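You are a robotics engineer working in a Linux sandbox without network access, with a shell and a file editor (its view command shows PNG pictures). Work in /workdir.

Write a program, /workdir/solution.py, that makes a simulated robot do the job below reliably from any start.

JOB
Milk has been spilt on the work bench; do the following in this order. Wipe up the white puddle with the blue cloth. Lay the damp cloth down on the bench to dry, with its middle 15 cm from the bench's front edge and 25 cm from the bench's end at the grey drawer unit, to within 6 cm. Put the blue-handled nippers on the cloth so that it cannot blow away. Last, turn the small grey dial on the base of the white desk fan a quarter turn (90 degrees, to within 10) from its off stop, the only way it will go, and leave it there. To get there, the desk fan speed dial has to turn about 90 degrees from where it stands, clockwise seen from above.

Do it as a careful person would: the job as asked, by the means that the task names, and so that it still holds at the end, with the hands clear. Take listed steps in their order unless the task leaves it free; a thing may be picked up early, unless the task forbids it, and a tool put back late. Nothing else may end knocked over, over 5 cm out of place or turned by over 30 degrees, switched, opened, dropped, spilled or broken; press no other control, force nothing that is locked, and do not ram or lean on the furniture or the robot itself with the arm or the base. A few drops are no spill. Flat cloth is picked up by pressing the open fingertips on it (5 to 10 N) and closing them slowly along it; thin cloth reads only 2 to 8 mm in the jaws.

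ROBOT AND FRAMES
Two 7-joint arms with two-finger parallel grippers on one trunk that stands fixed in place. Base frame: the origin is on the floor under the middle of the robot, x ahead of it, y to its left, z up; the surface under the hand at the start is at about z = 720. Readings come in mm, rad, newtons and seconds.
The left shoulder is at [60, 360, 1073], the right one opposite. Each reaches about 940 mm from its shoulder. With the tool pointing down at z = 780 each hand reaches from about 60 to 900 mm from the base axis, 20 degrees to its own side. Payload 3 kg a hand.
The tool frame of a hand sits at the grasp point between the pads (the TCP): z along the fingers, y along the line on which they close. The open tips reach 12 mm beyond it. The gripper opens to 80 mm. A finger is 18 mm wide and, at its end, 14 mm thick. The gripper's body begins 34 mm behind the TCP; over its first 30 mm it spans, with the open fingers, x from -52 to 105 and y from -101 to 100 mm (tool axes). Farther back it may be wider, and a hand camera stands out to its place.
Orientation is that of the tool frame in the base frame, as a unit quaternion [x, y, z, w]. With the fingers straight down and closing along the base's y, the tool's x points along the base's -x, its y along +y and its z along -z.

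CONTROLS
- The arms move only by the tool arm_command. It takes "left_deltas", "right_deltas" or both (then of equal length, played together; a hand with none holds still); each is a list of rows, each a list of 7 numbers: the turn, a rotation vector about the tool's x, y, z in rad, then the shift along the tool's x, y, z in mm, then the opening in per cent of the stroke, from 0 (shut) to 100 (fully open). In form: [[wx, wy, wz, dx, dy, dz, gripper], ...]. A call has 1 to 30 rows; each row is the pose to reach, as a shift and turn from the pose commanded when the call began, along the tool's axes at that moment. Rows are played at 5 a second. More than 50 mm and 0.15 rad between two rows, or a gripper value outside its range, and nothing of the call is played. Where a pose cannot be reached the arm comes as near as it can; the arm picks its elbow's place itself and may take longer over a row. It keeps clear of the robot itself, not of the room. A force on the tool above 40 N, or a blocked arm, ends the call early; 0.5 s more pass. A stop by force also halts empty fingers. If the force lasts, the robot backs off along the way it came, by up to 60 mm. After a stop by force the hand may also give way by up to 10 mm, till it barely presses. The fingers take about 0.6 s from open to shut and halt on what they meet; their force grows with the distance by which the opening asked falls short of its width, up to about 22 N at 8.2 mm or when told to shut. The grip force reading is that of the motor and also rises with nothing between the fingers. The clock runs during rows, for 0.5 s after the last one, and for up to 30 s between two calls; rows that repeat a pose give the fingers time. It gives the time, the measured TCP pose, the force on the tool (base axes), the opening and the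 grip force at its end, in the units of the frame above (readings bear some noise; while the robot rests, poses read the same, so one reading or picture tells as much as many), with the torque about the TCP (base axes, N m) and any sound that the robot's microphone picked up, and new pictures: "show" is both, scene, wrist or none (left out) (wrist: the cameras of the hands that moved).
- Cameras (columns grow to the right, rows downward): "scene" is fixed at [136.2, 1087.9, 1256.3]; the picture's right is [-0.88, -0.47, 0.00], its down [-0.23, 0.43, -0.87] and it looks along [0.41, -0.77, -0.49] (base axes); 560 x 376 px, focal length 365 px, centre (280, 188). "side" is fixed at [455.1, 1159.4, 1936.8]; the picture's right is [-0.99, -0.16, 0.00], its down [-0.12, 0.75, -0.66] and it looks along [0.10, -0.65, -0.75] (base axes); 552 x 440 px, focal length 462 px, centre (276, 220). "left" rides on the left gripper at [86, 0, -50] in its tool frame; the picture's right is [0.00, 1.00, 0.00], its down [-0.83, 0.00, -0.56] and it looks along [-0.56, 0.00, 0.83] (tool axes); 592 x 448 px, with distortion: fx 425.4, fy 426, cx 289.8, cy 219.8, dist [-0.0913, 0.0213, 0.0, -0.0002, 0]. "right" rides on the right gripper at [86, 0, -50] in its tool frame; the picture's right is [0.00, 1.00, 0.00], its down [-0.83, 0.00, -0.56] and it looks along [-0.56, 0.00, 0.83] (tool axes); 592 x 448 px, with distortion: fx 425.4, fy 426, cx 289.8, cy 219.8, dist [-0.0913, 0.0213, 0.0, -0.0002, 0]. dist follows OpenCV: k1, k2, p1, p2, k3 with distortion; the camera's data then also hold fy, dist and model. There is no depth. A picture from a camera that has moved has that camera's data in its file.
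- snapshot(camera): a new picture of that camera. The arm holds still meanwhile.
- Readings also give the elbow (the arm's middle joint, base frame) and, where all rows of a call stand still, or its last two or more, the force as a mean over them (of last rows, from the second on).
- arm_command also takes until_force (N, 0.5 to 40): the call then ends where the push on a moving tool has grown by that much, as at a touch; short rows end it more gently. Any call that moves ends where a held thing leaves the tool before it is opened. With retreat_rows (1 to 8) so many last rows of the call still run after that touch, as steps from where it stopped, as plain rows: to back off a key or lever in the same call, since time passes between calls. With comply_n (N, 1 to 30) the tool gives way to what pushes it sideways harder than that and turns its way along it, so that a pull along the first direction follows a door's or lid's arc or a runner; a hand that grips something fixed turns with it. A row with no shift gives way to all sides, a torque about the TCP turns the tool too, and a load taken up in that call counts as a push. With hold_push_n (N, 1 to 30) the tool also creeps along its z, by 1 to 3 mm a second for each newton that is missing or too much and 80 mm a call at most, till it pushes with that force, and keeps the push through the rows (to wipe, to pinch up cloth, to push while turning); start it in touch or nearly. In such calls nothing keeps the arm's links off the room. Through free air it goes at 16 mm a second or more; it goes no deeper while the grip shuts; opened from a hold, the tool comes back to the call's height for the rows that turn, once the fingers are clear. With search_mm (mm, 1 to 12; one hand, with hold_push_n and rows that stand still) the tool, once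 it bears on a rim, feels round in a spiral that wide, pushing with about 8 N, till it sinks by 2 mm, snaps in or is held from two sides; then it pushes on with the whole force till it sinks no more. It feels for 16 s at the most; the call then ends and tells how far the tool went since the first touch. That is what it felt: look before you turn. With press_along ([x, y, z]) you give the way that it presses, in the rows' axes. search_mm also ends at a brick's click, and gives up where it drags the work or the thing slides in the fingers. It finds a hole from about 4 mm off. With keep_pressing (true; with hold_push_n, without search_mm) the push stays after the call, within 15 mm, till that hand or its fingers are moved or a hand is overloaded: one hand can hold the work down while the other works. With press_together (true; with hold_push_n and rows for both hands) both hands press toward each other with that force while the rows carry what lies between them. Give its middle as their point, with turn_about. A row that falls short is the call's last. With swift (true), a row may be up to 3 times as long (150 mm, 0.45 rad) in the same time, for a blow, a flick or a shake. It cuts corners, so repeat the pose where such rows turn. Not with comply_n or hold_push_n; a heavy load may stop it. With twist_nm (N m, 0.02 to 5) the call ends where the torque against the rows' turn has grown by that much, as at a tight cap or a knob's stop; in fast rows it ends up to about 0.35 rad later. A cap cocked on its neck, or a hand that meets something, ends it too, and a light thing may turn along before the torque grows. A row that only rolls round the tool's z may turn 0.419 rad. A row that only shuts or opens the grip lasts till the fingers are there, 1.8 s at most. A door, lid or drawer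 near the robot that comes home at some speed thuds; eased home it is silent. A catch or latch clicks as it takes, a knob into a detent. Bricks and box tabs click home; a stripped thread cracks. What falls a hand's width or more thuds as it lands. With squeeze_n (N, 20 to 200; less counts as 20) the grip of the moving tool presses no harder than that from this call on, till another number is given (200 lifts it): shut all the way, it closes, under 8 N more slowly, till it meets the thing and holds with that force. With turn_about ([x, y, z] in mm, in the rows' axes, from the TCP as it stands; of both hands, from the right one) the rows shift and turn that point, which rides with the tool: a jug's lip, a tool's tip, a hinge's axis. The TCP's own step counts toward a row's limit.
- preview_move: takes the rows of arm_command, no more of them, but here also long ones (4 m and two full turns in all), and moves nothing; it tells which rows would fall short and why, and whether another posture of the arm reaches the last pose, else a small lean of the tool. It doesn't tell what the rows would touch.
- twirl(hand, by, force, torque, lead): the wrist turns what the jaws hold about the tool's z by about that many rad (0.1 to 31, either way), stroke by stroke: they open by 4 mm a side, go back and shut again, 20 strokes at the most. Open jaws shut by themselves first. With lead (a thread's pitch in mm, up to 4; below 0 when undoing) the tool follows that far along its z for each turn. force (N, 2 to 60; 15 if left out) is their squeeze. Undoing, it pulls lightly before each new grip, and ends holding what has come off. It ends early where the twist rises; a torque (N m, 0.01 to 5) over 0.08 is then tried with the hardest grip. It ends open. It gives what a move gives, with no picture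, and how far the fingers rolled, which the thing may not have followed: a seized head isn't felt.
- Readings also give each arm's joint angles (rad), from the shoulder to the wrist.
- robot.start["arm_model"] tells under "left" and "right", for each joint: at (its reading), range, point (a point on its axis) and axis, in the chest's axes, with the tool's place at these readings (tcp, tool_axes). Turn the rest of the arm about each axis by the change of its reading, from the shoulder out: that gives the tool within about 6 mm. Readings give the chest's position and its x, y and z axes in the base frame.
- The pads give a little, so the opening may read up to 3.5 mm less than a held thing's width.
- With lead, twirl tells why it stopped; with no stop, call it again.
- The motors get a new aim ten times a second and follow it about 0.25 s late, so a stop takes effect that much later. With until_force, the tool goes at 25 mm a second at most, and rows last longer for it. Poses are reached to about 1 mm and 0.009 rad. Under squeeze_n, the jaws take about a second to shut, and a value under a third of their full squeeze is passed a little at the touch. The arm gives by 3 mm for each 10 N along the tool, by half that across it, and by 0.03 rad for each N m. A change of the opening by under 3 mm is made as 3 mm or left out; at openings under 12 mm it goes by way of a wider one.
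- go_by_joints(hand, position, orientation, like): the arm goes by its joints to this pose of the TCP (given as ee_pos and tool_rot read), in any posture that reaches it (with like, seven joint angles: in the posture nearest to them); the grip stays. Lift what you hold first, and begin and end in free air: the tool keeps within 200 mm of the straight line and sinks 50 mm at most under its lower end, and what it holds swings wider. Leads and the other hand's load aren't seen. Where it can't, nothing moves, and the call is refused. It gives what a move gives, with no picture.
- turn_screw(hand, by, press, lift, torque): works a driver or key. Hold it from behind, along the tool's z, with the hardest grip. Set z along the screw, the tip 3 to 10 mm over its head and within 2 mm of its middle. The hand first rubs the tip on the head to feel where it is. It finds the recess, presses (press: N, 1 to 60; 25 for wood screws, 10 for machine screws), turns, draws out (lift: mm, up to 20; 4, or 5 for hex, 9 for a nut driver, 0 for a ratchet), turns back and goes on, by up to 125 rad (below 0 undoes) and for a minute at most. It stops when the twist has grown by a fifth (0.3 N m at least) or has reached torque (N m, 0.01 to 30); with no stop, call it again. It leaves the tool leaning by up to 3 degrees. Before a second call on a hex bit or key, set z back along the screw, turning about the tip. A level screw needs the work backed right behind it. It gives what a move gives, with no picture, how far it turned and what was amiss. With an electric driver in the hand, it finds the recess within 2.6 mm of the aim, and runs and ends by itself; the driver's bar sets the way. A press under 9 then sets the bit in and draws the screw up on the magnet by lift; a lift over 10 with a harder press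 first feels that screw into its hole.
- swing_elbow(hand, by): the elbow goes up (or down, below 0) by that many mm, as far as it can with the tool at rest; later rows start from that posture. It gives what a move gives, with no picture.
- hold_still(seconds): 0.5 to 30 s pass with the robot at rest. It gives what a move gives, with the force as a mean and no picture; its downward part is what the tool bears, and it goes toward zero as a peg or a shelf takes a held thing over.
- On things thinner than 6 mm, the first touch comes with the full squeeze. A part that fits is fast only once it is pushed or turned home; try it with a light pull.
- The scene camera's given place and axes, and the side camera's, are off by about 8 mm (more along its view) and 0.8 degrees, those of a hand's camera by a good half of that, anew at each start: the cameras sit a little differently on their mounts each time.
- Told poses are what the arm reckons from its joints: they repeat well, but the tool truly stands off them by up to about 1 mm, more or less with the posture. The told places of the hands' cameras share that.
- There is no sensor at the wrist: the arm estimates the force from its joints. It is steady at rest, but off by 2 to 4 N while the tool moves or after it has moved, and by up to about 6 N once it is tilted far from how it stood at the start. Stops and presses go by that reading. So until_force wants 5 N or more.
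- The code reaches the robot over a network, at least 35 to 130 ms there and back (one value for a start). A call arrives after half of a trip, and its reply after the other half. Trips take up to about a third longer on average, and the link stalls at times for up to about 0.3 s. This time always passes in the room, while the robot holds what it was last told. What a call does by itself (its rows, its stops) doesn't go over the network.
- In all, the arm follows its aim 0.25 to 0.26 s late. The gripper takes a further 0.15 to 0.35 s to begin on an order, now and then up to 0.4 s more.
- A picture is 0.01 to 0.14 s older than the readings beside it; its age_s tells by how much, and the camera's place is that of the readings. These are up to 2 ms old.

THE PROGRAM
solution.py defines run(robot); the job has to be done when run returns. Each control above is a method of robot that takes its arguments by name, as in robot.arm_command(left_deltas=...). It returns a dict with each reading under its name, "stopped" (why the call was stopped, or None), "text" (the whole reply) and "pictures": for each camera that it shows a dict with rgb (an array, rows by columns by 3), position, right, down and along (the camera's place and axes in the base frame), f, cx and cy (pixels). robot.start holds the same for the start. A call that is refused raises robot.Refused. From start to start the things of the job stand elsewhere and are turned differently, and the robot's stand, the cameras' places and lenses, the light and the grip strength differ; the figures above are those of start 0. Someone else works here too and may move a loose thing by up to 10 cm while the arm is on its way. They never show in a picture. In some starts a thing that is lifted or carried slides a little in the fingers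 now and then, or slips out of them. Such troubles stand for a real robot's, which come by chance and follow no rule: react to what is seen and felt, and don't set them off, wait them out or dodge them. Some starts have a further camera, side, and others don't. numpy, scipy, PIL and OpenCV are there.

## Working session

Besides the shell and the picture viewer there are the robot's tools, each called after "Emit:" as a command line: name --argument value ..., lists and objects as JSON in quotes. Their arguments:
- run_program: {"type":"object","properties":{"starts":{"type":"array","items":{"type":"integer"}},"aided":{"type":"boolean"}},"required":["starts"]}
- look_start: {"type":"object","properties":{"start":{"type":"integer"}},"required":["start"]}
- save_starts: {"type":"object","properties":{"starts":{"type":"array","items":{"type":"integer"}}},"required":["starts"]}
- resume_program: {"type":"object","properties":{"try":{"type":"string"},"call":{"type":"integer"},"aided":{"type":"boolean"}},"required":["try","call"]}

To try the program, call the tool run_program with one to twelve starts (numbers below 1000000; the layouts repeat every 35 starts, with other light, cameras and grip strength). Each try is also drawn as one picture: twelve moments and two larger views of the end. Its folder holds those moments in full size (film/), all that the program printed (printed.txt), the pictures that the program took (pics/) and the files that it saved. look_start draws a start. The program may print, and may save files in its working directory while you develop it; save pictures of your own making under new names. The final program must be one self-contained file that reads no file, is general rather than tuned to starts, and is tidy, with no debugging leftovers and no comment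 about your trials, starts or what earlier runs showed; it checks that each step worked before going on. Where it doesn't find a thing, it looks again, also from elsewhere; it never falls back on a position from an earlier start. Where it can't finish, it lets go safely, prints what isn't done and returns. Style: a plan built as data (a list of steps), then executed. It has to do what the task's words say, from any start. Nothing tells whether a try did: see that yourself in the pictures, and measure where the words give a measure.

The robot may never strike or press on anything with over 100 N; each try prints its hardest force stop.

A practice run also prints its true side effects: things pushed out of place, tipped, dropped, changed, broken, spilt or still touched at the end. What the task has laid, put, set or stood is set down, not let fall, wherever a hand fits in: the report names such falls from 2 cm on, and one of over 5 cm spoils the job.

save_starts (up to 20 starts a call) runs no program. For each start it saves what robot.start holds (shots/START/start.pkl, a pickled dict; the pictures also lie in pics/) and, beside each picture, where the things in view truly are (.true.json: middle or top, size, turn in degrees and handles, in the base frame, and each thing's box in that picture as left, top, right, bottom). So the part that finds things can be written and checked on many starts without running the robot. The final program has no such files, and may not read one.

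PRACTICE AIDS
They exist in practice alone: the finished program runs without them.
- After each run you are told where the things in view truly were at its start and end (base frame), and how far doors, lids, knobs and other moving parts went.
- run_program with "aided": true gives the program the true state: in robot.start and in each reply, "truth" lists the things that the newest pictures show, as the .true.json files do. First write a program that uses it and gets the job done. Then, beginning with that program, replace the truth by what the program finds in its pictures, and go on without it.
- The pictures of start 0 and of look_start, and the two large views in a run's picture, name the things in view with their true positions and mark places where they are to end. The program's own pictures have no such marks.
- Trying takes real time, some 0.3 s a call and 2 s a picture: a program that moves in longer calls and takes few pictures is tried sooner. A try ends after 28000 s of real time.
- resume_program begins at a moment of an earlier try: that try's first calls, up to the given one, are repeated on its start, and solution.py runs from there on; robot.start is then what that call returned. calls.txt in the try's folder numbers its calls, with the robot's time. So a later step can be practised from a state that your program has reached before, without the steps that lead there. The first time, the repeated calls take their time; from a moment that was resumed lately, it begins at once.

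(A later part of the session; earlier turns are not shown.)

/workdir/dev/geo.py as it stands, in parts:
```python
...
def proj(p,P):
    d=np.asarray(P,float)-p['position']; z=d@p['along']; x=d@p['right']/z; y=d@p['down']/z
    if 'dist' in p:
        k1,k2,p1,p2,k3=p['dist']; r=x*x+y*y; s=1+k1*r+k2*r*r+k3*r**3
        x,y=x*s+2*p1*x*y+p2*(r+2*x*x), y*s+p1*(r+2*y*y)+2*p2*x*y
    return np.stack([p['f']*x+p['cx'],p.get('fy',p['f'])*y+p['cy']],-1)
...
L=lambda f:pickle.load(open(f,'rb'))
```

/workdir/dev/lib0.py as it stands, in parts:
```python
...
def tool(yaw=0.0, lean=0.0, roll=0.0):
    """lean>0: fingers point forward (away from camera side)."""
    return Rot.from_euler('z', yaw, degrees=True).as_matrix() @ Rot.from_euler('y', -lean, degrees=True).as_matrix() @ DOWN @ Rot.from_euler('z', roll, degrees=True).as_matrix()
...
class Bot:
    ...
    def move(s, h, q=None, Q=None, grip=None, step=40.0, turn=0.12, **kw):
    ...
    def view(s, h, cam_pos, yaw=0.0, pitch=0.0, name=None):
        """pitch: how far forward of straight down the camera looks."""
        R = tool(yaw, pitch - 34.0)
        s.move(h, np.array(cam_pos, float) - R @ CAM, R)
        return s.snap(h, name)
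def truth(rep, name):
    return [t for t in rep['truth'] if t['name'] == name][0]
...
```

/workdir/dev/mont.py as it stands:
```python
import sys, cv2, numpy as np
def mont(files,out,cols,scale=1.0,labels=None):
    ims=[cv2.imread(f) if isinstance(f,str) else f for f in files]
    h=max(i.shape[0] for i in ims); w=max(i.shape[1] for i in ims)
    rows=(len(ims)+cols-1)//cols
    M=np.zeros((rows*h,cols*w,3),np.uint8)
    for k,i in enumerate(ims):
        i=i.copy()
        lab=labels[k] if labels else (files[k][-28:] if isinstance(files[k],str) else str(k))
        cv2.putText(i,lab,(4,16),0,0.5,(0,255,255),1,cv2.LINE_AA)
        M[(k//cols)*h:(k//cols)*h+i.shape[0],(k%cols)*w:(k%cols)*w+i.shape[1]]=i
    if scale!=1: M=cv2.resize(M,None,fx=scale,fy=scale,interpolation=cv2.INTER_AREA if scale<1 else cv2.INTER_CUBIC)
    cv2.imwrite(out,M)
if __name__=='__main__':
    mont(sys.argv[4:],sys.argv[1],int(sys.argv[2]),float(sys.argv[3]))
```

View /workdir/view/a.png

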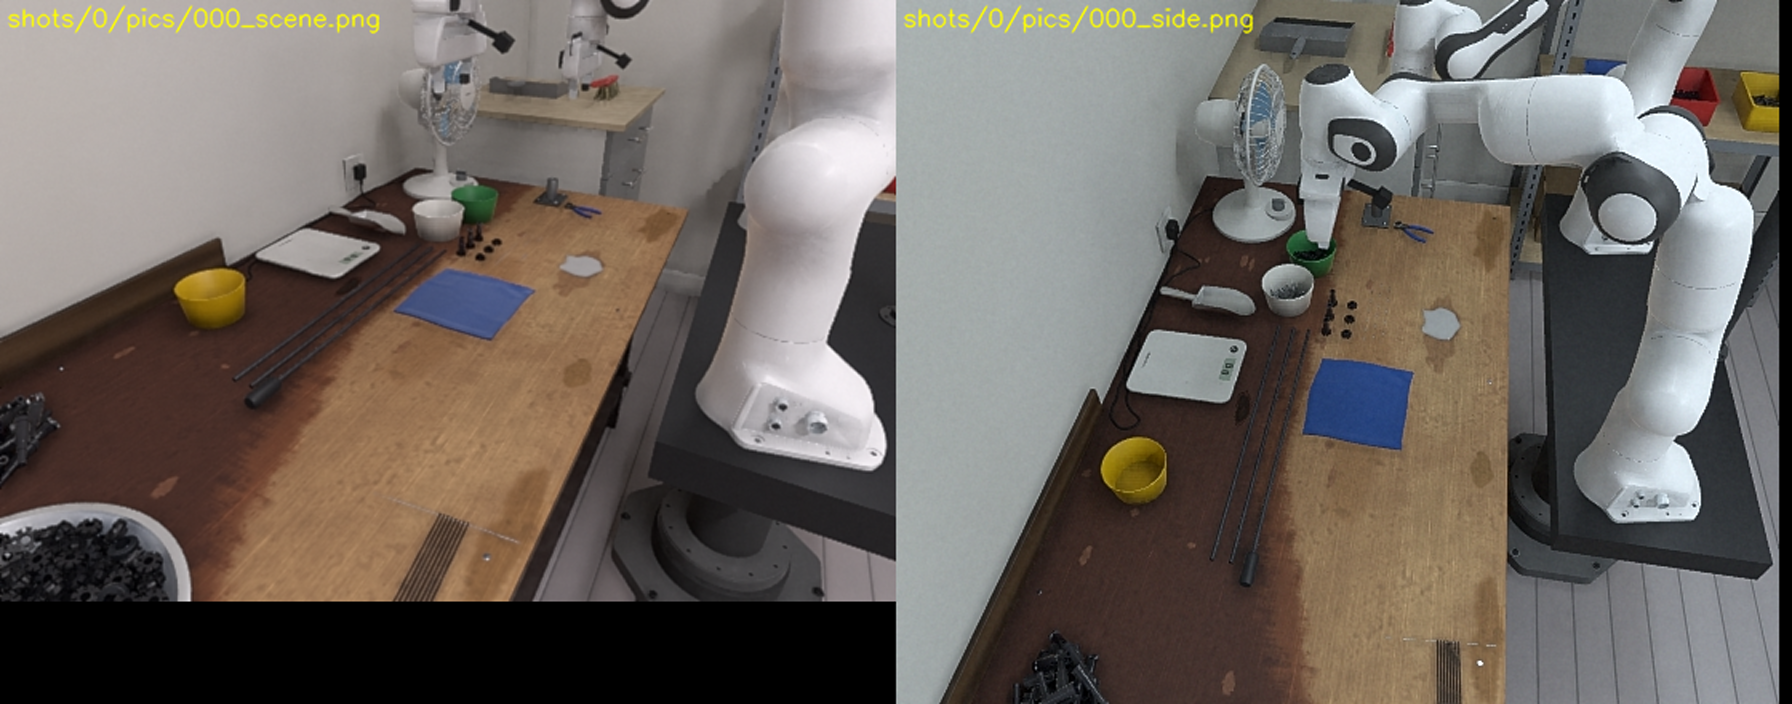

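```bash
cd /workdir; cat > /tmp/t.py <<'E'
import sys; sys.path.insert(0,'/workdir/dev')
from geo import *
def ray(p,u,v): return np.array(p['position']), np.array(p['along'])+np.array(p['right'])*(u-p['cx'])/p['f']+np.array(p['down'])*(v-p['cy'])/p['f']
d=L('shots/0/start.pkl')
o,r=ray(d['pictures']['scene'],388,78)
for z in (750,800,850,900,950,1000):
    P=o+r*(z-o[2])/r[2]; print(P.round(),proj(d['pictures']['side'],P).round(), proj(L('runs/003_start1/R1.pkl'),P).round())
E
python3 /tmp/t.py; python3 - <<'E'
import cv2
a=cv2.imread('/workdir/shots/0/pics/000_side.png')[0:160,200:460]; b=cv2.imread('/workdir/shots/0/pics/000_scene.png')[0:160,260:520]
import numpy as np
cv2.imwrite('/workdir/view/a.png',cv2.resize(np.hstack([a,b]),None,fx=3,fy=3,interpolation=cv2.INTER_CUBIC))
E
```

```text
[  627. -1207.   750.] [314.  30.] [-590.  431.]
[ 578. -981.  800.] [320.  43.] [-396.  391.]
[ 530. -754.  850.] [327.  59.] [-227.  358.]
[ 481. -527.  900.] [335.  77.] [-40. 324.]
[ 433. -301.  950.] [345. 100.] [253. 271.]
[ 385.  -74. 1000.] [357. 129.] [691. 186.]
```

View /workdir/view/a.png

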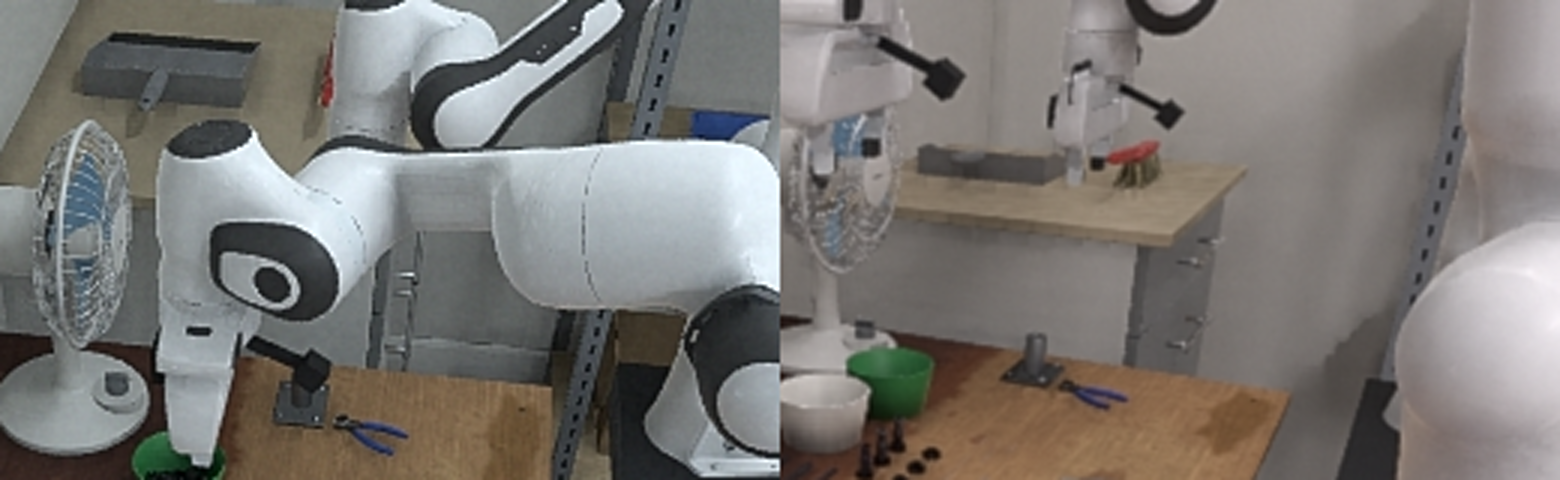

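```bash
cd /workdir; cat > /tmp/t.py <<'E'
import sys; sys.path.insert(0,'/workdir/dev')
from geo import *
def ray(p,u,v): return np.array(p['position']), np.array(p['along'])+np.array(p['right'])*(u-p['cx'])/p['f']+np.array(p['down'])*(v-p['cy'])/p['f']
d=L('shots/0/start.pkl')
o,r=ray(d['pictures']['scene'],478,83); o2,r2=ray(d['pictures']['side'],411,40)
t=np.linalg.solve(np.c_[r[:2],-r2[:2]],(o2-o)[:2]); print(o+r*t[0],o2+r2*t[1])
o2,r2=ray(L('runs/003_start1/R1.pkl'),55,122)
t=np.linalg.solve(np.c_[r[:2],-r2[:2]],(o2-o)[:2]); print(o+r*t[0],o2+r2*t[1])
E
python3 /tmp/t.py; python3 dev/mont.py view/a.png 2 1.3 shots/10/pics/000_scene.png $(ls shots/10/pics/000_side.png 2>/dev/null) shots/25/pics/000_scene.png $(ls shots/25/pics/000_side.png 2>/dev/null)
```

```text
[  139.20147599 -1076.10786165   802.46556455] [  139.20147599 -1076.10786165   802.41975344]
[ 139.00406674 -933.77949777  832.31458396] [ 139.00406674 -933.77949777   12.82769563]
```

View /workdir/view/a.png

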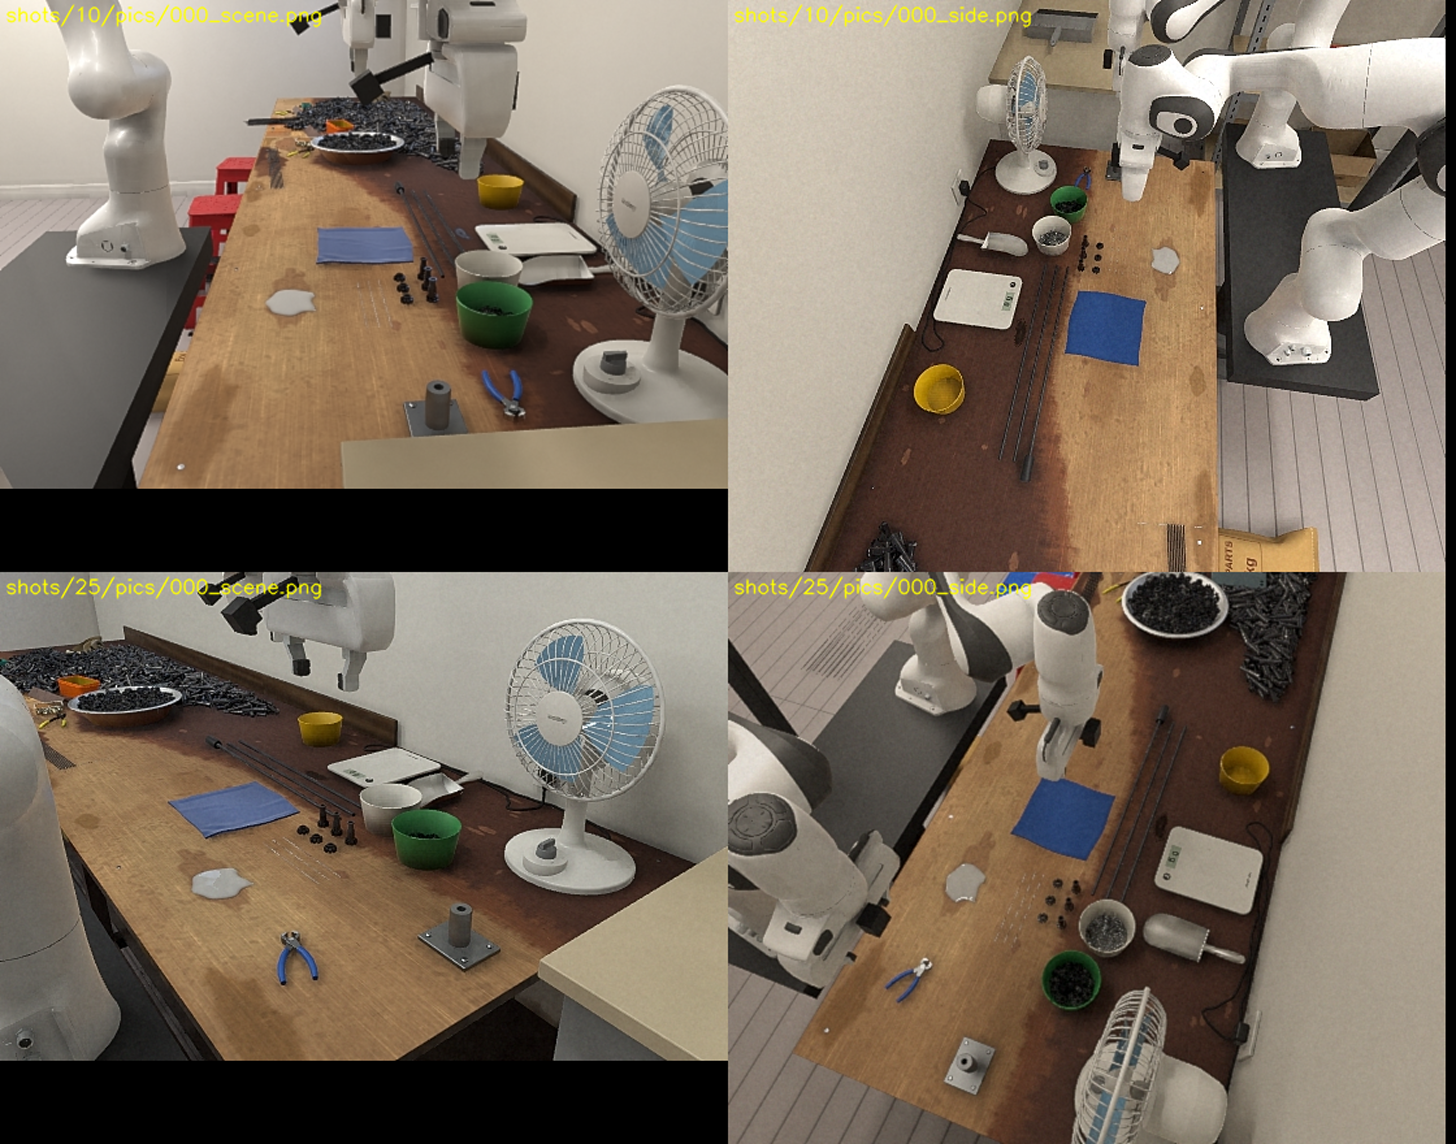

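```bash
cd /workdir; cat > /tmp/t.py <<'E'
import sys; sys.path.insert(0,'/workdir/dev')
from geo import *
def ray(p,u,v,sh): return np.array(p['position'])-sh, np.array(p['along'])+np.array(p['right'])*(u-p['cx'])/p['f']+np.array(p['down'])*(v-p['cy'])/p['f']
R=[ray(L('shots/0/start.pkl')['pictures']['scene'],389,78,[0,0,0]),ray(L('shots/10/start.pkl')['pictures']['scene'],263,338.5,[-50,150,0]),ray(L('shots/25/start.pkl')['pictures']['scene'],415,300,[-50,-150,0])]
A=np.zeros((3,3));b=np.zeros(3)
for o,r in R:
    r=r/np.linalg.norm(r); M=np.eye(3)-np.outer(r,r); A+=M; b+=M@o
print(np.linalg.solve(A,b))
E
python3 /tmp/t.py
```

```text
[ 475.7576438  -561.65091409  891.99072237]
```

```bash
cd /workdir; cat > dev/e8.py <<'E'
def changes(b, tag):
    T = b.state.get('truth') or []
    for t in T:
        if 'centre' in t and 'wire' not in t['name']:
            key = t['name'] if t['name'] not in ('single runner', 'single notch') else None
            if key is None: continue
            c = np.array(t['centre'])
            if key in b.seen and np.linalg.norm(c - b.seen[key][0]) > 6: print('MOVED', tag, key, b.seen[key], c, t.get('yaw'), 't', b.state['time'])
            b.seen[key] = (c, t.get('yaw'))
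def run(robot):
    b = Bot(robot); b.say = lambda h, rep, q=None: (print(h, q, rep['stopped'], rep['text'][:150]) if rep['stopped'] or 'reach' in rep['text'] or 'leant' in rep['text'] else None); b.seen = {}
    changes(b, 'start')
    snap0 = b.snap
    def snap(cam, name=None):
        p = snap0(cam, name); b.state['truth'] = p['truth']; changes(b, name); return p
    b.snap = snap
    top = truth(robot.start, 'bare front of the bench')['top']
    C = np.array([top[0] - 120, top[1] - 580, 720.])
    b.view('right', [400, -350, 1250], name='A')
    b.view('left', [430, 200, 1200], name='B')
    b.move('left', [420, 420, 1050], tool(0, 0))
    b.view('right', C + [300, 170, 380], 0, 20, 'V1')
    b.view('right', C + [190, -10, 330], 45, 38, 'V2')
    b.view('right', C + [120, 200, 300], 0, 45, 'V4')
    b.view('right', C + [300, 430, 330], -55, 35, 'V3')
    b.view('right', C + [365, 150, 230], 0, 45, 'D1')
    b.view('right', C + [385, 60, 210], 25, 48, 'D2')
    b.move('right', C + [250, 200, 250], tool(0, 0))
    n = b.seen['blue end nippers'][0]
    b.move('right', [min(n[0], C[0] + 430), n[1], 815], tool(0, 0)); b.snap('right', 'N1')
    b.move('right', C + [200, 100, 300], tool(0, 0))
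    c = b.seen['microfibre cloth'][0]
    b.move('left', [c[0] - 40, c[1], 850], tool(0, -15)); b.snap('left', 'H1')
    b.move('left', [c[0] - 40, c[1], 755], tool(0, -15)); b.snap('left', 'H2')
    b.move('left', [c[0] - 40, c[1], 950], tool(0, -15)); b.snap('scene', 'S')
    print('end', b.state['time'])
E
cat dev/lib0.py dev/e8.py > solution.py
```

```text
(no output)
```

Emit:
run_program --starts '[42,45,48,49,51,53,57,60,63,65,68,79]' --aided true

```text
start 42: the program ran to its end; ended at 32 s after 27 calls; force stops 0; side effects: none; picture: runs/010_start42/film.png
truly, at the start (base frame, mm): microfibre cloth middle [552.0, 298.0, 723.0], its own corners [[453.0, 402.0, 725.0], [448.0, 205.0, 723.0], [646.0, 198.0, 723.0], [652.0, 395.0, 724.0]], 100% lying open; bare front of the bench top [375.0, 180.0, 720.0], turned -90.0 degrees; blue end nippers middle [538.0, -4.0, 726.0], turned -99.0 degrees; desk fan speed dial middle [835.0, -250.0, 767.0], turned to 0.0 degrees (shut 0.0, open 120.0); spare end of the long tie wire middle [527.0, -46.0, 721.0], turned to 0.0 degrees (shut -130.0, open 130.0); desk fan vanes middle [863.0, -250.0, 985.0], turned to 0.0 degrees (shut 0.0, open 180.0); handle of the blue end nippers middle [519.0, -2.0, 725.0], turned to 15.0 degrees (shut 0.0, open 15.0); single runner middle [650.0, 120.0, 742.0], turned -90.0 degrees; spare end of the long tie wire middle [567.0, -11.0, 720.0], turned -89.0 degrees; green tub middle [720.0, -90.0, 753.0], turned -90.0 degrees; single notch middle [605.0, 120.0, 726.0], turned -90.0 degrees; single runner middle [650.0, 75.0, 742.0], turned -70.0 degrees; spare end of the long tie wire middle [565.0, 104.0, 720.0], turned to -0.0 degrees (shut -130.0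, open 130.0); single notch middle [605.0, 75.0, 726.0], turned -75.0 degrees; spare end of the long tie wire middle [566.0, 86.0, 720.0], turned 91.0 degrees; single notch middle [605.0, 30.0, 726.0], turned -60.0 degrees
truly, at the end (base frame, mm): microfibre cloth middle [552.0, 298.0, 723.0], its own corners [[453.0, 402.0, 725.0], [448.0, 205.0, 723.0], [646.0, 198.0, 723.0], [652.0, 395.0, 724.0]], 100% lying open; bare front of the bench top [375.0, 180.0, 720.0], turned -90.0 degrees; blue end nippers middle [538.0, -4.0, 726.0], turned -99.0 degrees; desk fan speed dial middle [835.0, -250.0, 767.0], turned to 0.0 degrees (shut 0.0, open 120.0); single notch middle [605.0, 120.0, 726.0], turned -90.0 degrees; shaft with a handle middle [688.0, 400.0, 728.0], turned -177.0 degrees; single runner middle [650.0, 120.0, 742.0], turned -90.0 degrees; umbrella shaft middle [722.0, 400.0, 724.0], turned 0.0 degrees; single notch middle [605.0, 75.0, 726.0], turned -75.0 degrees; single runner middle [650.0, 75.0, 742.0], turned -70.0 degrees; umbrella shaft middle [756.0, 400.0, 724.0], turned 0.0 degrees; single notch middle [605.0, 30.0, 726.0], turned -60.0 degrees; single runner middle [650.0, 30.0, 742.0], turned -50.0 degrees; handle of the blue end nippers middle [519.0, -2.0, 725.0], turned to 15.0 degrees (shut 0.0, open 15.0); white tub middle [750.0, 40.0, 753.0], turned -90.0 degrees; desk fan vanes middle [863.0, -250.0, 985.0], turned to 0.0 degrees (shut 0.0, open 180.0)
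truly, parts that move: desk fan speed dial turns from 0 (shut) to 120 (open) degrees: 0 at the start, 0 to 0 on the way, 0 at the end; spare end of the long tie wire turns from -130 (shut) to 130 (open) degrees: 0 at the start, 0 to 0 on the way, 0 at the end; desk fan vanes turns from 0 (shut) to 180 (open) degrees: 0 at the start, 0 to 0 on the way, 0 at the end; handle of the blue end nippers turns from 0 (shut) to 15 (open) degrees: 15 at the start, 15 to 15 on the way, 15 at the end; spare end of the long tie wire turns from -130 (shut) to 130 (open) degrees: -0 at the start, -0 to -0 on the way, -0 at the end; parts scale tare button slides from 0 (shut) to 2 (open) mm: -0 at the start, -0 to -0 on the way, -0 at the end; spare end of the long tie wire turns from -130 (shut) to 130 (open) degrees: 0 at the start, 0 to 0 on the way, 0 at the end; spare end of the long tie wire turns from -130 (shut) to 130 (open) degrees: -0 at the start, -0 to -0 on the way, -0 at the end
end 31.5

start 45: the program ran to its end; ended at 29 s after 27 calls; force stops 0; side effects: none; picture: runs/010_start45/film.png
truly, at the start (base frame, mm): microfibre cloth middle [503.0, 398.0, 723.0], its own corners [[403.0, 501.0, 725.0], [398.0, 304.0, 723.0], [596.0, 298.0, 723.0], [602.0, 495.0, 724.0]], 100% lying open; bare front of the bench top [325.0, 280.0, 720.0], turned -90.0 degrees; blue end nippers middle [638.0, -149.0, 725.0], turned 93.0 degrees; desk fan speed dial middle [785.0, -150.0, 767.0], turned to 0.0 degrees (shut 0.0, open 120.0); desk fan vanes middle [813.0, -150.0, 985.0], turned to 0.0 degrees (shut 0.0, open 180.0); handle of the blue end nippers middle [657.0, -146.0, 725.0], turned to 15.0 degrees (shut 0.0, open 15.0); single runner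 middle [600.0, 220.0, 742.0], turned -90.0 degrees; single notch middle [555.0, 220.0, 726.0], turned -90.0 degrees; single runner middle [600.0, 175.0, 742.0], turned -70.0 degrees; single notch middle [555.0, 175.0, 726.0], turned -75.0 degrees; green tub middle [670.0, 10.0, 753.0], turned -90.0 degrees; white tub middle [700.0, 140.0, 753.0], turned -90.0 degrees; single runner middle [600.0, 130.0, 742.0], turned -50.0 degrees; parts scale tare button middle [784.0, 315.0, 739.0], slid to -0.0 (shut 0.0, open 2.0); desk fan middle [855.0, -150.0, 919.0], turned -90.0 degrees; single notch middle [555.0, 130.0, 726.0], turned -60.0 degrees
truly, at the end (base frame, mm): microfibre cloth middle [503.0, 398.0, 723.0], its own corners [[403.0, 501.0, 725.0], [398.0, 304.0, 723.0], [596.0, 298.0, 723.0], [602.0, 495.0, 724.0]], 100% lying open; bare front of the bench top [325.0, 280.0, 720.0], turned -90.0 degrees; blue end nippers middle [638.0, -149.0, 725.0], turned 93.0 degrees; desk fan speed dial middle [785.0, -150.0, 767.0], turned to 0.0 degrees (shut 0.0, open 120.0); shaft with a handle middle [638.0, 500.0, 728.0], turned -177.0 degrees; single notch middle [555.0, 220.0, 726.0], turned -90.0 degrees; single runner middle [600.0, 220.0, 742.0], turned -90.0 degrees; umbrella shaft middle [673.0, 500.0, 724.0], turned 0.0 degrees; single notch middle [555.0, 175.0, 726.0], turned -75.0 degrees; single runner middle [600.0, 175.0, 742.0], turned -70.0 degrees; umbrella shaft middle [707.0, 500.0, 724.0], turned 0.0 degrees; single notch middle [555.0, 130.0, 726.0], turned -60.0 degrees; single runner middle [600.0, 130.0, 742.0], turned -50.0 degrees; spare end of the long tie wire middle [497.0, 89.0, 720.0], turned -89.0 degrees; handle of the blue end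 nippers middle [657.0, -146.0, 725.0], turned to 15.0 degrees (shut 0.0, open 15.0); parts scale tare button middle [784.0, 315.0, 739.0], slid to -0.0 (shut 0.0, open 2.0)
truly, parts that move: desk fan speed dial turns from 0 (shut) to 120 (open) degrees: 0 at the start, 0 to 0 on the way, 0 at the end; desk fan vanes turns from 0 (shut) to 180 (open) degrees: 0 at the start, 0 to 0 on the way, 0 at the end; handle of the blue end nippers turns from 0 (shut) to 15 (open) degrees: 15 at the start, 15 to 15 on the way, 15 at the end; parts scale tare button slides from 0 (shut) to 2 (open) mm: -0 at the start, -0 to -0 on the way, -0 at the end; spare end of the long tie wire turns from -130 (shut) to 130 (open) degrees: 0 at the start, 0 to 0 on the way, 0 at the end; spare end of the long tie wire turns from -130 (shut) to 130 (open) degrees: 0 at the start, 0 to 0 on the way, 0 at the end; spare end of the long tie wire turns from -130 (shut) to 130 (open) degrees: 0 at the start, 0 to 0 on the way, 0 at the end; spare end of the long tie wire turns from -130 (shut) to 130 (open) degrees: 0 at the start, 0 to 0 on the way, 0 at the end
MOVED A umbrella shaft (array([673., 500., 724.]), 0.0) [707. 500. 724.] 0.0 t 1.8
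MOVED V2 umbrella shaft (array([707., 500., 724.]), 0.0) [673. 500. 724.] 0.0 t 9.6
MOVED V2 umbrella shaft (array([673., 500., 724.]), 0.0) [707. 500. 724.] 0.0 t 9.6
MOVED H1 umbrella shaft (array([707., 500., 724.]), 0.0) [673. 500. 724.] 0.0 t 25.8
MOVED H1 umbrella shaft (array([673., 500., 724.]), 0.0) [707. 500. 724.] 0.0 t 25.8
MOVED H2 umbrella shaft (array([707., 500., 724.]), 0.0) [673. 500. 724.] 0.0 t 27.1
MOVED H2 umbrella shaft (array([673., 500., 724.]), 0.0) [707. 500. 724.] 0.0 t 27.1
MOVED S umbrella shaft (array([707., 500., 724.]), 0.0) [673. 500. 724.] 0.0 t 28.7
MOVED S umbrella shaft (array([673., 500., 724.]), 0.0) [707. 500. 724.] 0.0 t 28.7
end 28.7

start 48: the program ran to its end; ended at 28 s after 27 calls; force stops 0; side effects: none; picture: runs/010_start48/film.png
truly, at the start (base frame, mm): microfibre cloth middle [553.0, 198.0, 723.0], its own corners [[453.0, 301.0, 725.0], [448.0, 104.0, 723.0], [646.0, 98.0, 723.0], [652.0, 295.0, 724.0]], 100% lying open; bare front of the bench top [375.0, 80.0, 720.0], turned -90.0 degrees; blue end nippers middle [480.0, -400.0, 725.0], turned 87.0 degrees; desk fan speed dial middle [835.0, -350.0, 767.0], turned to 0.0 degrees (shut 0.0, open 120.0); desk fan vanes middle [863.0, -350.0, 985.0], turned to 0.0 degrees (shut 0.0, open 180.0); handle of the blue end nippers middle [500.0, -400.0, 725.0], turned to 15.0 degrees (shut 0.0, open 15.0); green tub middle [720.0, -190.0, 753.0], turned -90.0 degrees; spare end of the long tie wire middle [567.0, -146.0, 720.0], turned to 0.0 degrees (shut -130.0, open 130.0); spare end of the long tie wire middle [527.0, -146.0, 720.0], turned to 0.0 degrees (shut -130.0, open 130.0); desk fan middle [905.0, -350.0, 919.0], turned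 -90.0 degrees; spare end of the long tie wire middle [547.0, -129.0, 720.0], turned to 0.0 degrees (shut -130.0, open 130.0); spare end of the long tie wire middle [527.0, -129.0, 720.0], turned to 0.0 degrees (shut -130.0, open 130.0); single notch middle [605.0, 20.0, 726.0], turned -90.0 degrees; spare end of the long tie wire middle [527.0, -111.0, 720.0], turned -89.0 degrees; spare end of the long tie wire middle [567.0, -111.0, 720.0], turned -89.0 degrees; spare end of the long tie wire middle [547.0, -111.0, 720.0], turned -89.0 degrees
truly, at the end (base frame, mm): microfibre cloth middle [553.0, 198.0, 723.0], its own corners [[453.0, 301.0, 725.0], [448.0, 104.0, 723.0], [646.0, 98.0, 723.0], [652.0, 295.0, 724.0]], 100% lying open; bare front of the bench top [375.0, 80.0, 720.0], turned -90.0 degrees; blue end nippers middle [480.0, -400.0, 725.0], turned 87.0 degrees; desk fan speed dial middle [835.0, -350.0, 767.0], turned to 0.0 degrees (shut 0.0, open 120.0); handle of the blue end nippers middle [500.0, -400.0, 725.0], turned to 15.0 degrees (shut 0.0, open 15.0); shaft with a handle middle [688.0, 300.0, 728.0], turned -177.0 degrees; single notch middle [605.0, 20.0, 726.0], turned -90.0 degrees; single runner middle [650.0, 20.0, 742.0], turned -90.0 degrees; umbrella shaft middle [723.0, 300.0, 724.0], turned 0.0 degrees; single notch middle [605.0, -25.0, 726.0], turned -75.0 degrees; single runner middle [650.0, -25.0, 742.0], turned -70.0 degrees; umbrella shaft middle [757.0, 300.0, 724.0], turned 0.0 degrees; single notch middle [605.0, -70.0, 726.0], turned -60.0 degrees; single runner middle [650.0, -70.0, 742.0], turned -50.0 degrees; parts scale tare button middle [834.0, 115.0, 739.0], slid to -0.0 (shut 0.0, open 2.0); white tub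 middle [750.0, -60.0, 753.0], turned -90.0 degrees
truly, parts that move: desk fan speed dial turns from 0 (shut) to 120 (open) degrees: 0 at the start, 0 to 0 on the way, 0 at the end; desk fan vanes turns from 0 (shut) to 180 (open) degrees: 0 at the start, 0 to 0 on the way, 0 at the end; handle of the blue end nippers turns from 0 (shut) to 15 (open) degrees: 15 at the start, 15 to 15 on the way, 15 at the end; spare end of the long tie wire turns from -130 (shut) to 130 (open) degrees: 0 at the start, 0 to 0 on the way, 0 at the end; spare end of the long tie wire turns from -130 (shut) to 130 (open) degrees: 0 at the start, 0 to 0 on the way, 0 at the end; spare end of the long tie wire turns from -130 (shut) to 130 (open) degrees: 0 at the start, 0 to 0 on the way, 0 at the end; spare end of the long tie wire turns from -130 (shut) to 130 (open) degrees: 0 at the start, 0 to 0 on the way, 0 at the end; spare end of the long tie wire turns from -130 (shut) to 130 (open) degrees: 0 at the start, 0 to 0 on the way, 0 at the end
MOVED H1 umbrella shaft (array([723., 300., 724.]), 0.0) [757. 300. 724.] 0.0 t 25.4
MOVED H2 umbrella shaft (array([757., 300., 724.]), 0.0) [723. 300. 724.] 0.0 t 26.6
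MOVED H2 umbrella shaft (array([723., 300., 724.]), 0.0) [757. 300. 724.] 0.0 t 26.6
MOVED S umbrella shaft (array([757., 300., 724.]), 0.0) [723. 300. 724.] 0.0 t 28.2
MOVED S umbrella shaft (array([723., 300., 724.]), 0.0) [757. 300. 724.] 0.0 t 28.2
end 28.2

start 49: the program ran to its end; ended at 29 s after 27 calls; force stops 0; side effects: none; picture: runs/010_start49/film.png
truly, at the start (base frame, mm): microfibre cloth middle [503.0, 198.0, 723.0], its own corners [[403.0, 301.0, 725.0], [398.0, 104.0, 723.0], [596.0, 98.0, 723.0], [602.0, 295.0, 724.0]], 100% lying open; bare front of the bench top [325.0, 80.0, 720.0], turned -90.0 degrees; blue end nippers middle [669.0, -345.0, 725.0], turned 147.0 degrees; desk fan speed dial middle [785.0, -350.0, 767.0], turned to 0.0 degrees (shut 0.0, open 120.0); spare end of the long tie wire middle [497.0, -146.0, 720.0], turned to 0.0 degrees (shut -130.0, open 130.0); spare end of the long tie wire middle [497.0, -129.0, 720.0], turned to 0.0 degrees (shut -130.0, open 130.0); spare end of the long tie wire middle [477.0, -111.0, 720.0], turned -89.0 degrees; spare end of the long tie wire middle [497.0, -111.0, 720.0], turned -89.0 degrees; spare end of the long tie wire middle [476.0, -14.0, 720.0], turned 91.0 degrees; spare end of the long tie wire middle [517.0, -111.0, 720.0], turned -89.0 degrees; single notch middle [555.0, 20.0, 726.0], turned -90.0 degrees; green tub middle [670.0, -190.0, 753.0], turned -90.0 degrees; single notch middle [555.0, -25.0, 726.0], turned -75.0 degrees; desk fan vanes middle [813.0, -350.0, 985.0], turned to 0.0 degrees (shut 0.0, open 180.0); single runner middle [600.0, 20.0, 742.0], turned -90.0 degrees; handle of the blue end nippers middle [678.0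, -328.0, 725.0], turned to 15.0 degrees (shut 0.0, open 15.0)
truly, at the end (base frame, mm): microfibre cloth middle [503.0, 198.0, 723.0], its own corners [[403.0, 301.0, 725.0], [398.0, 104.0, 723.0], [596.0, 98.0, 723.0], [602.0, 295.0, 724.0]], 100% lying open; bare front of the bench top [325.0, 80.0, 720.0], turned -90.0 degrees; blue end nippers middle [669.0, -345.0, 725.0], turned 147.0 degrees; desk fan speed dial middle [785.0, -350.0, 767.0], turned to 0.0 degrees (shut 0.0, open 120.0); shaft with a handle middle [638.0, 300.0, 728.0], turned -177.0 degrees; single notch middle [555.0, 20.0, 726.0], turned -90.0 degrees; single runner middle [600.0, 20.0, 742.0], turned -90.0 degrees; umbrella shaft middle [673.0, 300.0, 724.0], turned 0.0 degrees; single notch middle [555.0, -25.0, 726.0], turned -75.0 degrees; single runner middle [600.0, -25.0, 742.0], turned -70.0 degrees; umbrella shaft middle [707.0, 300.0, 724.0], turned 0.0 degrees; single notch middle [555.0, -70.0, 726.0], turned -60.0 degrees; single runner middle [600.0, -70.0, 742.0], turned -50.0 degrees; parts scale tare button middle [784.0, 115.0, 739.0], slid to -0.0 (shut 0.0, open 2.0); spare end of the long tie wire middle [517.0, -129.0, 720.0], turned to 0.0 degrees (shut -130.0, open 130.0); white tub middle [700.0, -60.0, 753.0], turned -90.0 degrees
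truly, parts that move: desk fan speed dial turns from 0 (shut) to 120 (open) degrees: 0 at the start, 0 to 0 on the way, 0 at the end; spare end of the long tie wire turns from -130 (shut) to 130 (open) degrees: 0 at the start, 0 to 0 on the way, 0 at the end; spare end of the long tie wire turns from -130 (shut) to 130 (open) degrees: 0 at the start, 0 to 0 on the way, 0 at the end; desk fan vanes turns from 0 (shut) to 180 (open) degrees: 0 at the start, 0 to 0 on the way, 0 at the end; handle of the blue end nippers turns from 0 (shut) to 15 (open) degrees: 15 at the start, 15 to 15 on the way, 15 at the end; spare end of the long tie wire turns from -130 (shut) to 130 (open) degrees: 0 at the start, 0 to 0 on the way, 0 at the end; spare end of the long tie wire turns from -130 (shut) to 130 (open) degrees: 0 at the start, 0 to 0 on the way, 0 at the end; spare end of the long tie wire turns from -130 (shut) to 130 (open) degrees: 0 at the start, 0 to 0 on the way, 0 at the end
MOVED H1 umbrella shaft (array([673., 300., 724.]), 0.0) [707. 300. 724.] 0.0 t 26.2
MOVED H2 umbrella shaft (array([707., 300., 724.]), 0.0) [673. 300. 724.] 0.0 t 27.4
MOVED H2 umbrella shaft (array([673., 300., 724.]), 0.0) [707. 300. 724.] 0.0 t 27.4
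MOVED S umbrella shaft (array([707., 300., 724.]), 0.0) [673. 300. 724.] 0.0 t 29.2
MOVED S umbrella shaft (array([673., 300., 724.]), 0.0) [707. 300. 724.] 0.0 t 29.2
end 29.2

start 51: the program ran to its end; ended at 28 s after 27 calls; force stops 0; side effects: none; picture: runs/010_start51/film.png
truly, at the start (base frame, mm): microfibre cloth middle [503.0, 198.0, 723.0], its own corners [[403.0, 301.0, 725.0], [398.0, 104.0, 723.0], [596.0, 98.0, 723.0], [602.0, 295.0, 724.0]], 100% lying open; bare front of the bench top [325.0, 80.0, 720.0], turned -90.0 degrees; blue end nippers middle [444.0, -462.0, 725.0], turned -87.0 degrees; desk fan speed dial middle [785.0, -350.0, 767.0], turned to 0.0 degrees (shut 0.0, open 120.0); single runner middle [600.0, 20.0, 742.0], turned -90.0 degrees; spare end of the long tie wire middle [477.0, -146.0, 720.0], turned to 0.0 degrees (shut -130.0, open 130.0); single runner middle [600.0, -25.0, 742.0], turned -70.0 degrees; spare end of the long tie wire middle [497.0, -146.0, 720.0], turned to 0.0 degrees (shut -130.0, open 130.0); white tub middle [700.0, -60.0, 753.0], turned -90.0 degrees; handle of the blue end nippers middle [424.0, -464.0, 725.0], turned to 15.0 degrees (shut 0.0, open 15.0); spare end of the long tie wire middle [477.0, -129.0, 720.0], turned to 0.0 degrees (shut -130.0, open 130.0); spare end of the long tie wire middle [497.0, -129.0, 720.0], turned to 0.0 degrees (shut -130.0, open 130.0); single notch middle [555.0, 20.0, 726.0], turned -90.0 degrees; single runner middle [600.0, -70.0, 742.0], turned -50.0 degrees; spare end of the long tie wire middle [477.0, -111.0, 720.0], turned -89.0 degrees; single notch middle [555.0, -25.0, 726.0], turned -75.0 degrees
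truly, at the end (base frame, mm): microfibre cloth middle [503.0, 198.0, 723.0], its own corners [[403.0, 301.0, 725.0], [398.0, 104.0, 723.0], [596.0, 98.0, 723.0], [602.0, 295.0, 724.0]], 100% lying open; bare front of the bench top [325.0, 80.0, 720.0], turned -90.0 degrees; blue end nippers middle [444.0, -462.0, 725.0], turned -87.0 degrees; desk fan speed dial middle [785.0, -350.0, 767.0], turned to 0.0 degrees (shut 0.0, open 120.0); shaft with a handle middle [638.0, 300.0, 728.0], turned -177.0 degrees; single notch middle [555.0, 20.0, 726.0], turned -90.0 degrees; handle of the blue end nippers middle [424.0, -464.0, 725.0], turned to 15.0 degrees (shut 0.0, open 15.0); single runner middle [600.0, 20.0, 742.0], turned -90.0 degrees; umbrella shaft middle [673.0, 300.0, 724.0], turned 0.0 degrees; single notch middle [555.0, -25.0, 726.0], turned -75.0 degrees; single runner middle [600.0, -25.0, 742.0], turned -70.0 degrees; umbrella shaft middle [707.0, 300.0, 724.0], turned 0.0 degrees; single notch middle [555.0, -70.0, 726.0], turned -60.0 degrees; single runner middle [600.0, -70.0, 742.0], turned -50.0 degrees; spare end of the long tie wire middle [517.0, -111.0, 720.0], turned -89.0 degrees; parts scale tare button middle [784.0, 115.0, 739.0], slid to -0.0 (shut 0.0, open 2.0)
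truly, parts that move: desk fan speed dial turns from 0 (shut) to 120 (open) degrees: 0 at the start, 0 to 0 on the way, 0 at the end; spare end of the long tie wire turns from -130 (shut) to 130 (open) degrees: 0 at the start, 0 to 0 on the way, 0 at the end; spare end of the long tie wire turns from -130 (shut) to 130 (open) degrees: 0 at the start, 0 to 0 on the way, 0 at the end; handle of the blue end nippers turns from 0 (shut) to 15 (open) degrees: 15 at the start, 15 to 15 on the way, 15 at the end; spare end of the long tie wire turns from -130 (shut) to 130 (open) degrees: 0 at the start, 0 to 0 on the way, 0 at the end; spare end of the long tie wire turns from -130 (shut) to 130 (open) degrees: 0 at the start, 0 to 0 on the way, 0 at the end; parts scale tare button slides from 0 (shut) to 2 (open) mm: -0 at the start, -0 to -0 on the way, -0 at the end; desk fan vanes turns from 0 (shut) to 180 (open) degrees: 0 at the start, 0 to 0 on the way, 0 at the end
MOVED V2 umbrella shaft (array([673., 300., 724.]), 0.0) [707. 300. 724.] 0.0 t 9.0
MOVED D2 umbrella shaft (array([707., 300., 724.]), 0.0) [673. 300. 724.] 0.0 t 17.4
MOVED N1 umbrella shaft (array([673., 300., 724.]), 0.0) [707. 300. 724.] 0.0 t 21.2
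MOVED H1 umbrella shaft (array([707., 300., 724.]), 0.0) [673. 300. 724.] 0.0 t 25.2
MOVED H1 umbrella shaft (array([673., 300., 724.]), 0.0) [707. 300. 724.] 0.0 t 25.2
MOVED H2 umbrella shaft (array([707., 300., 724.]), 0.0) [673. 300. 724.] 0.0 t 26.5
MOVED H2 umbrella shaft (array([673., 300., 724.]), 0.0) [707. 300. 724.] 0.0 t 26.5
MOVED S umbrella shaft (array([707., 300., 724.]), 0.0) [673. 300. 724.] 0.0 t 28.1
MOVED S umbrella shaft (array([673., 300., 724.]), 0.0) [707. 300. 724.] 0.0 t 28.1
end 28.1

start 53: the program ran to its end; ended at 34 s after 27 calls; force stops 0; side effects: none; picture: runs/010_start53/film.png
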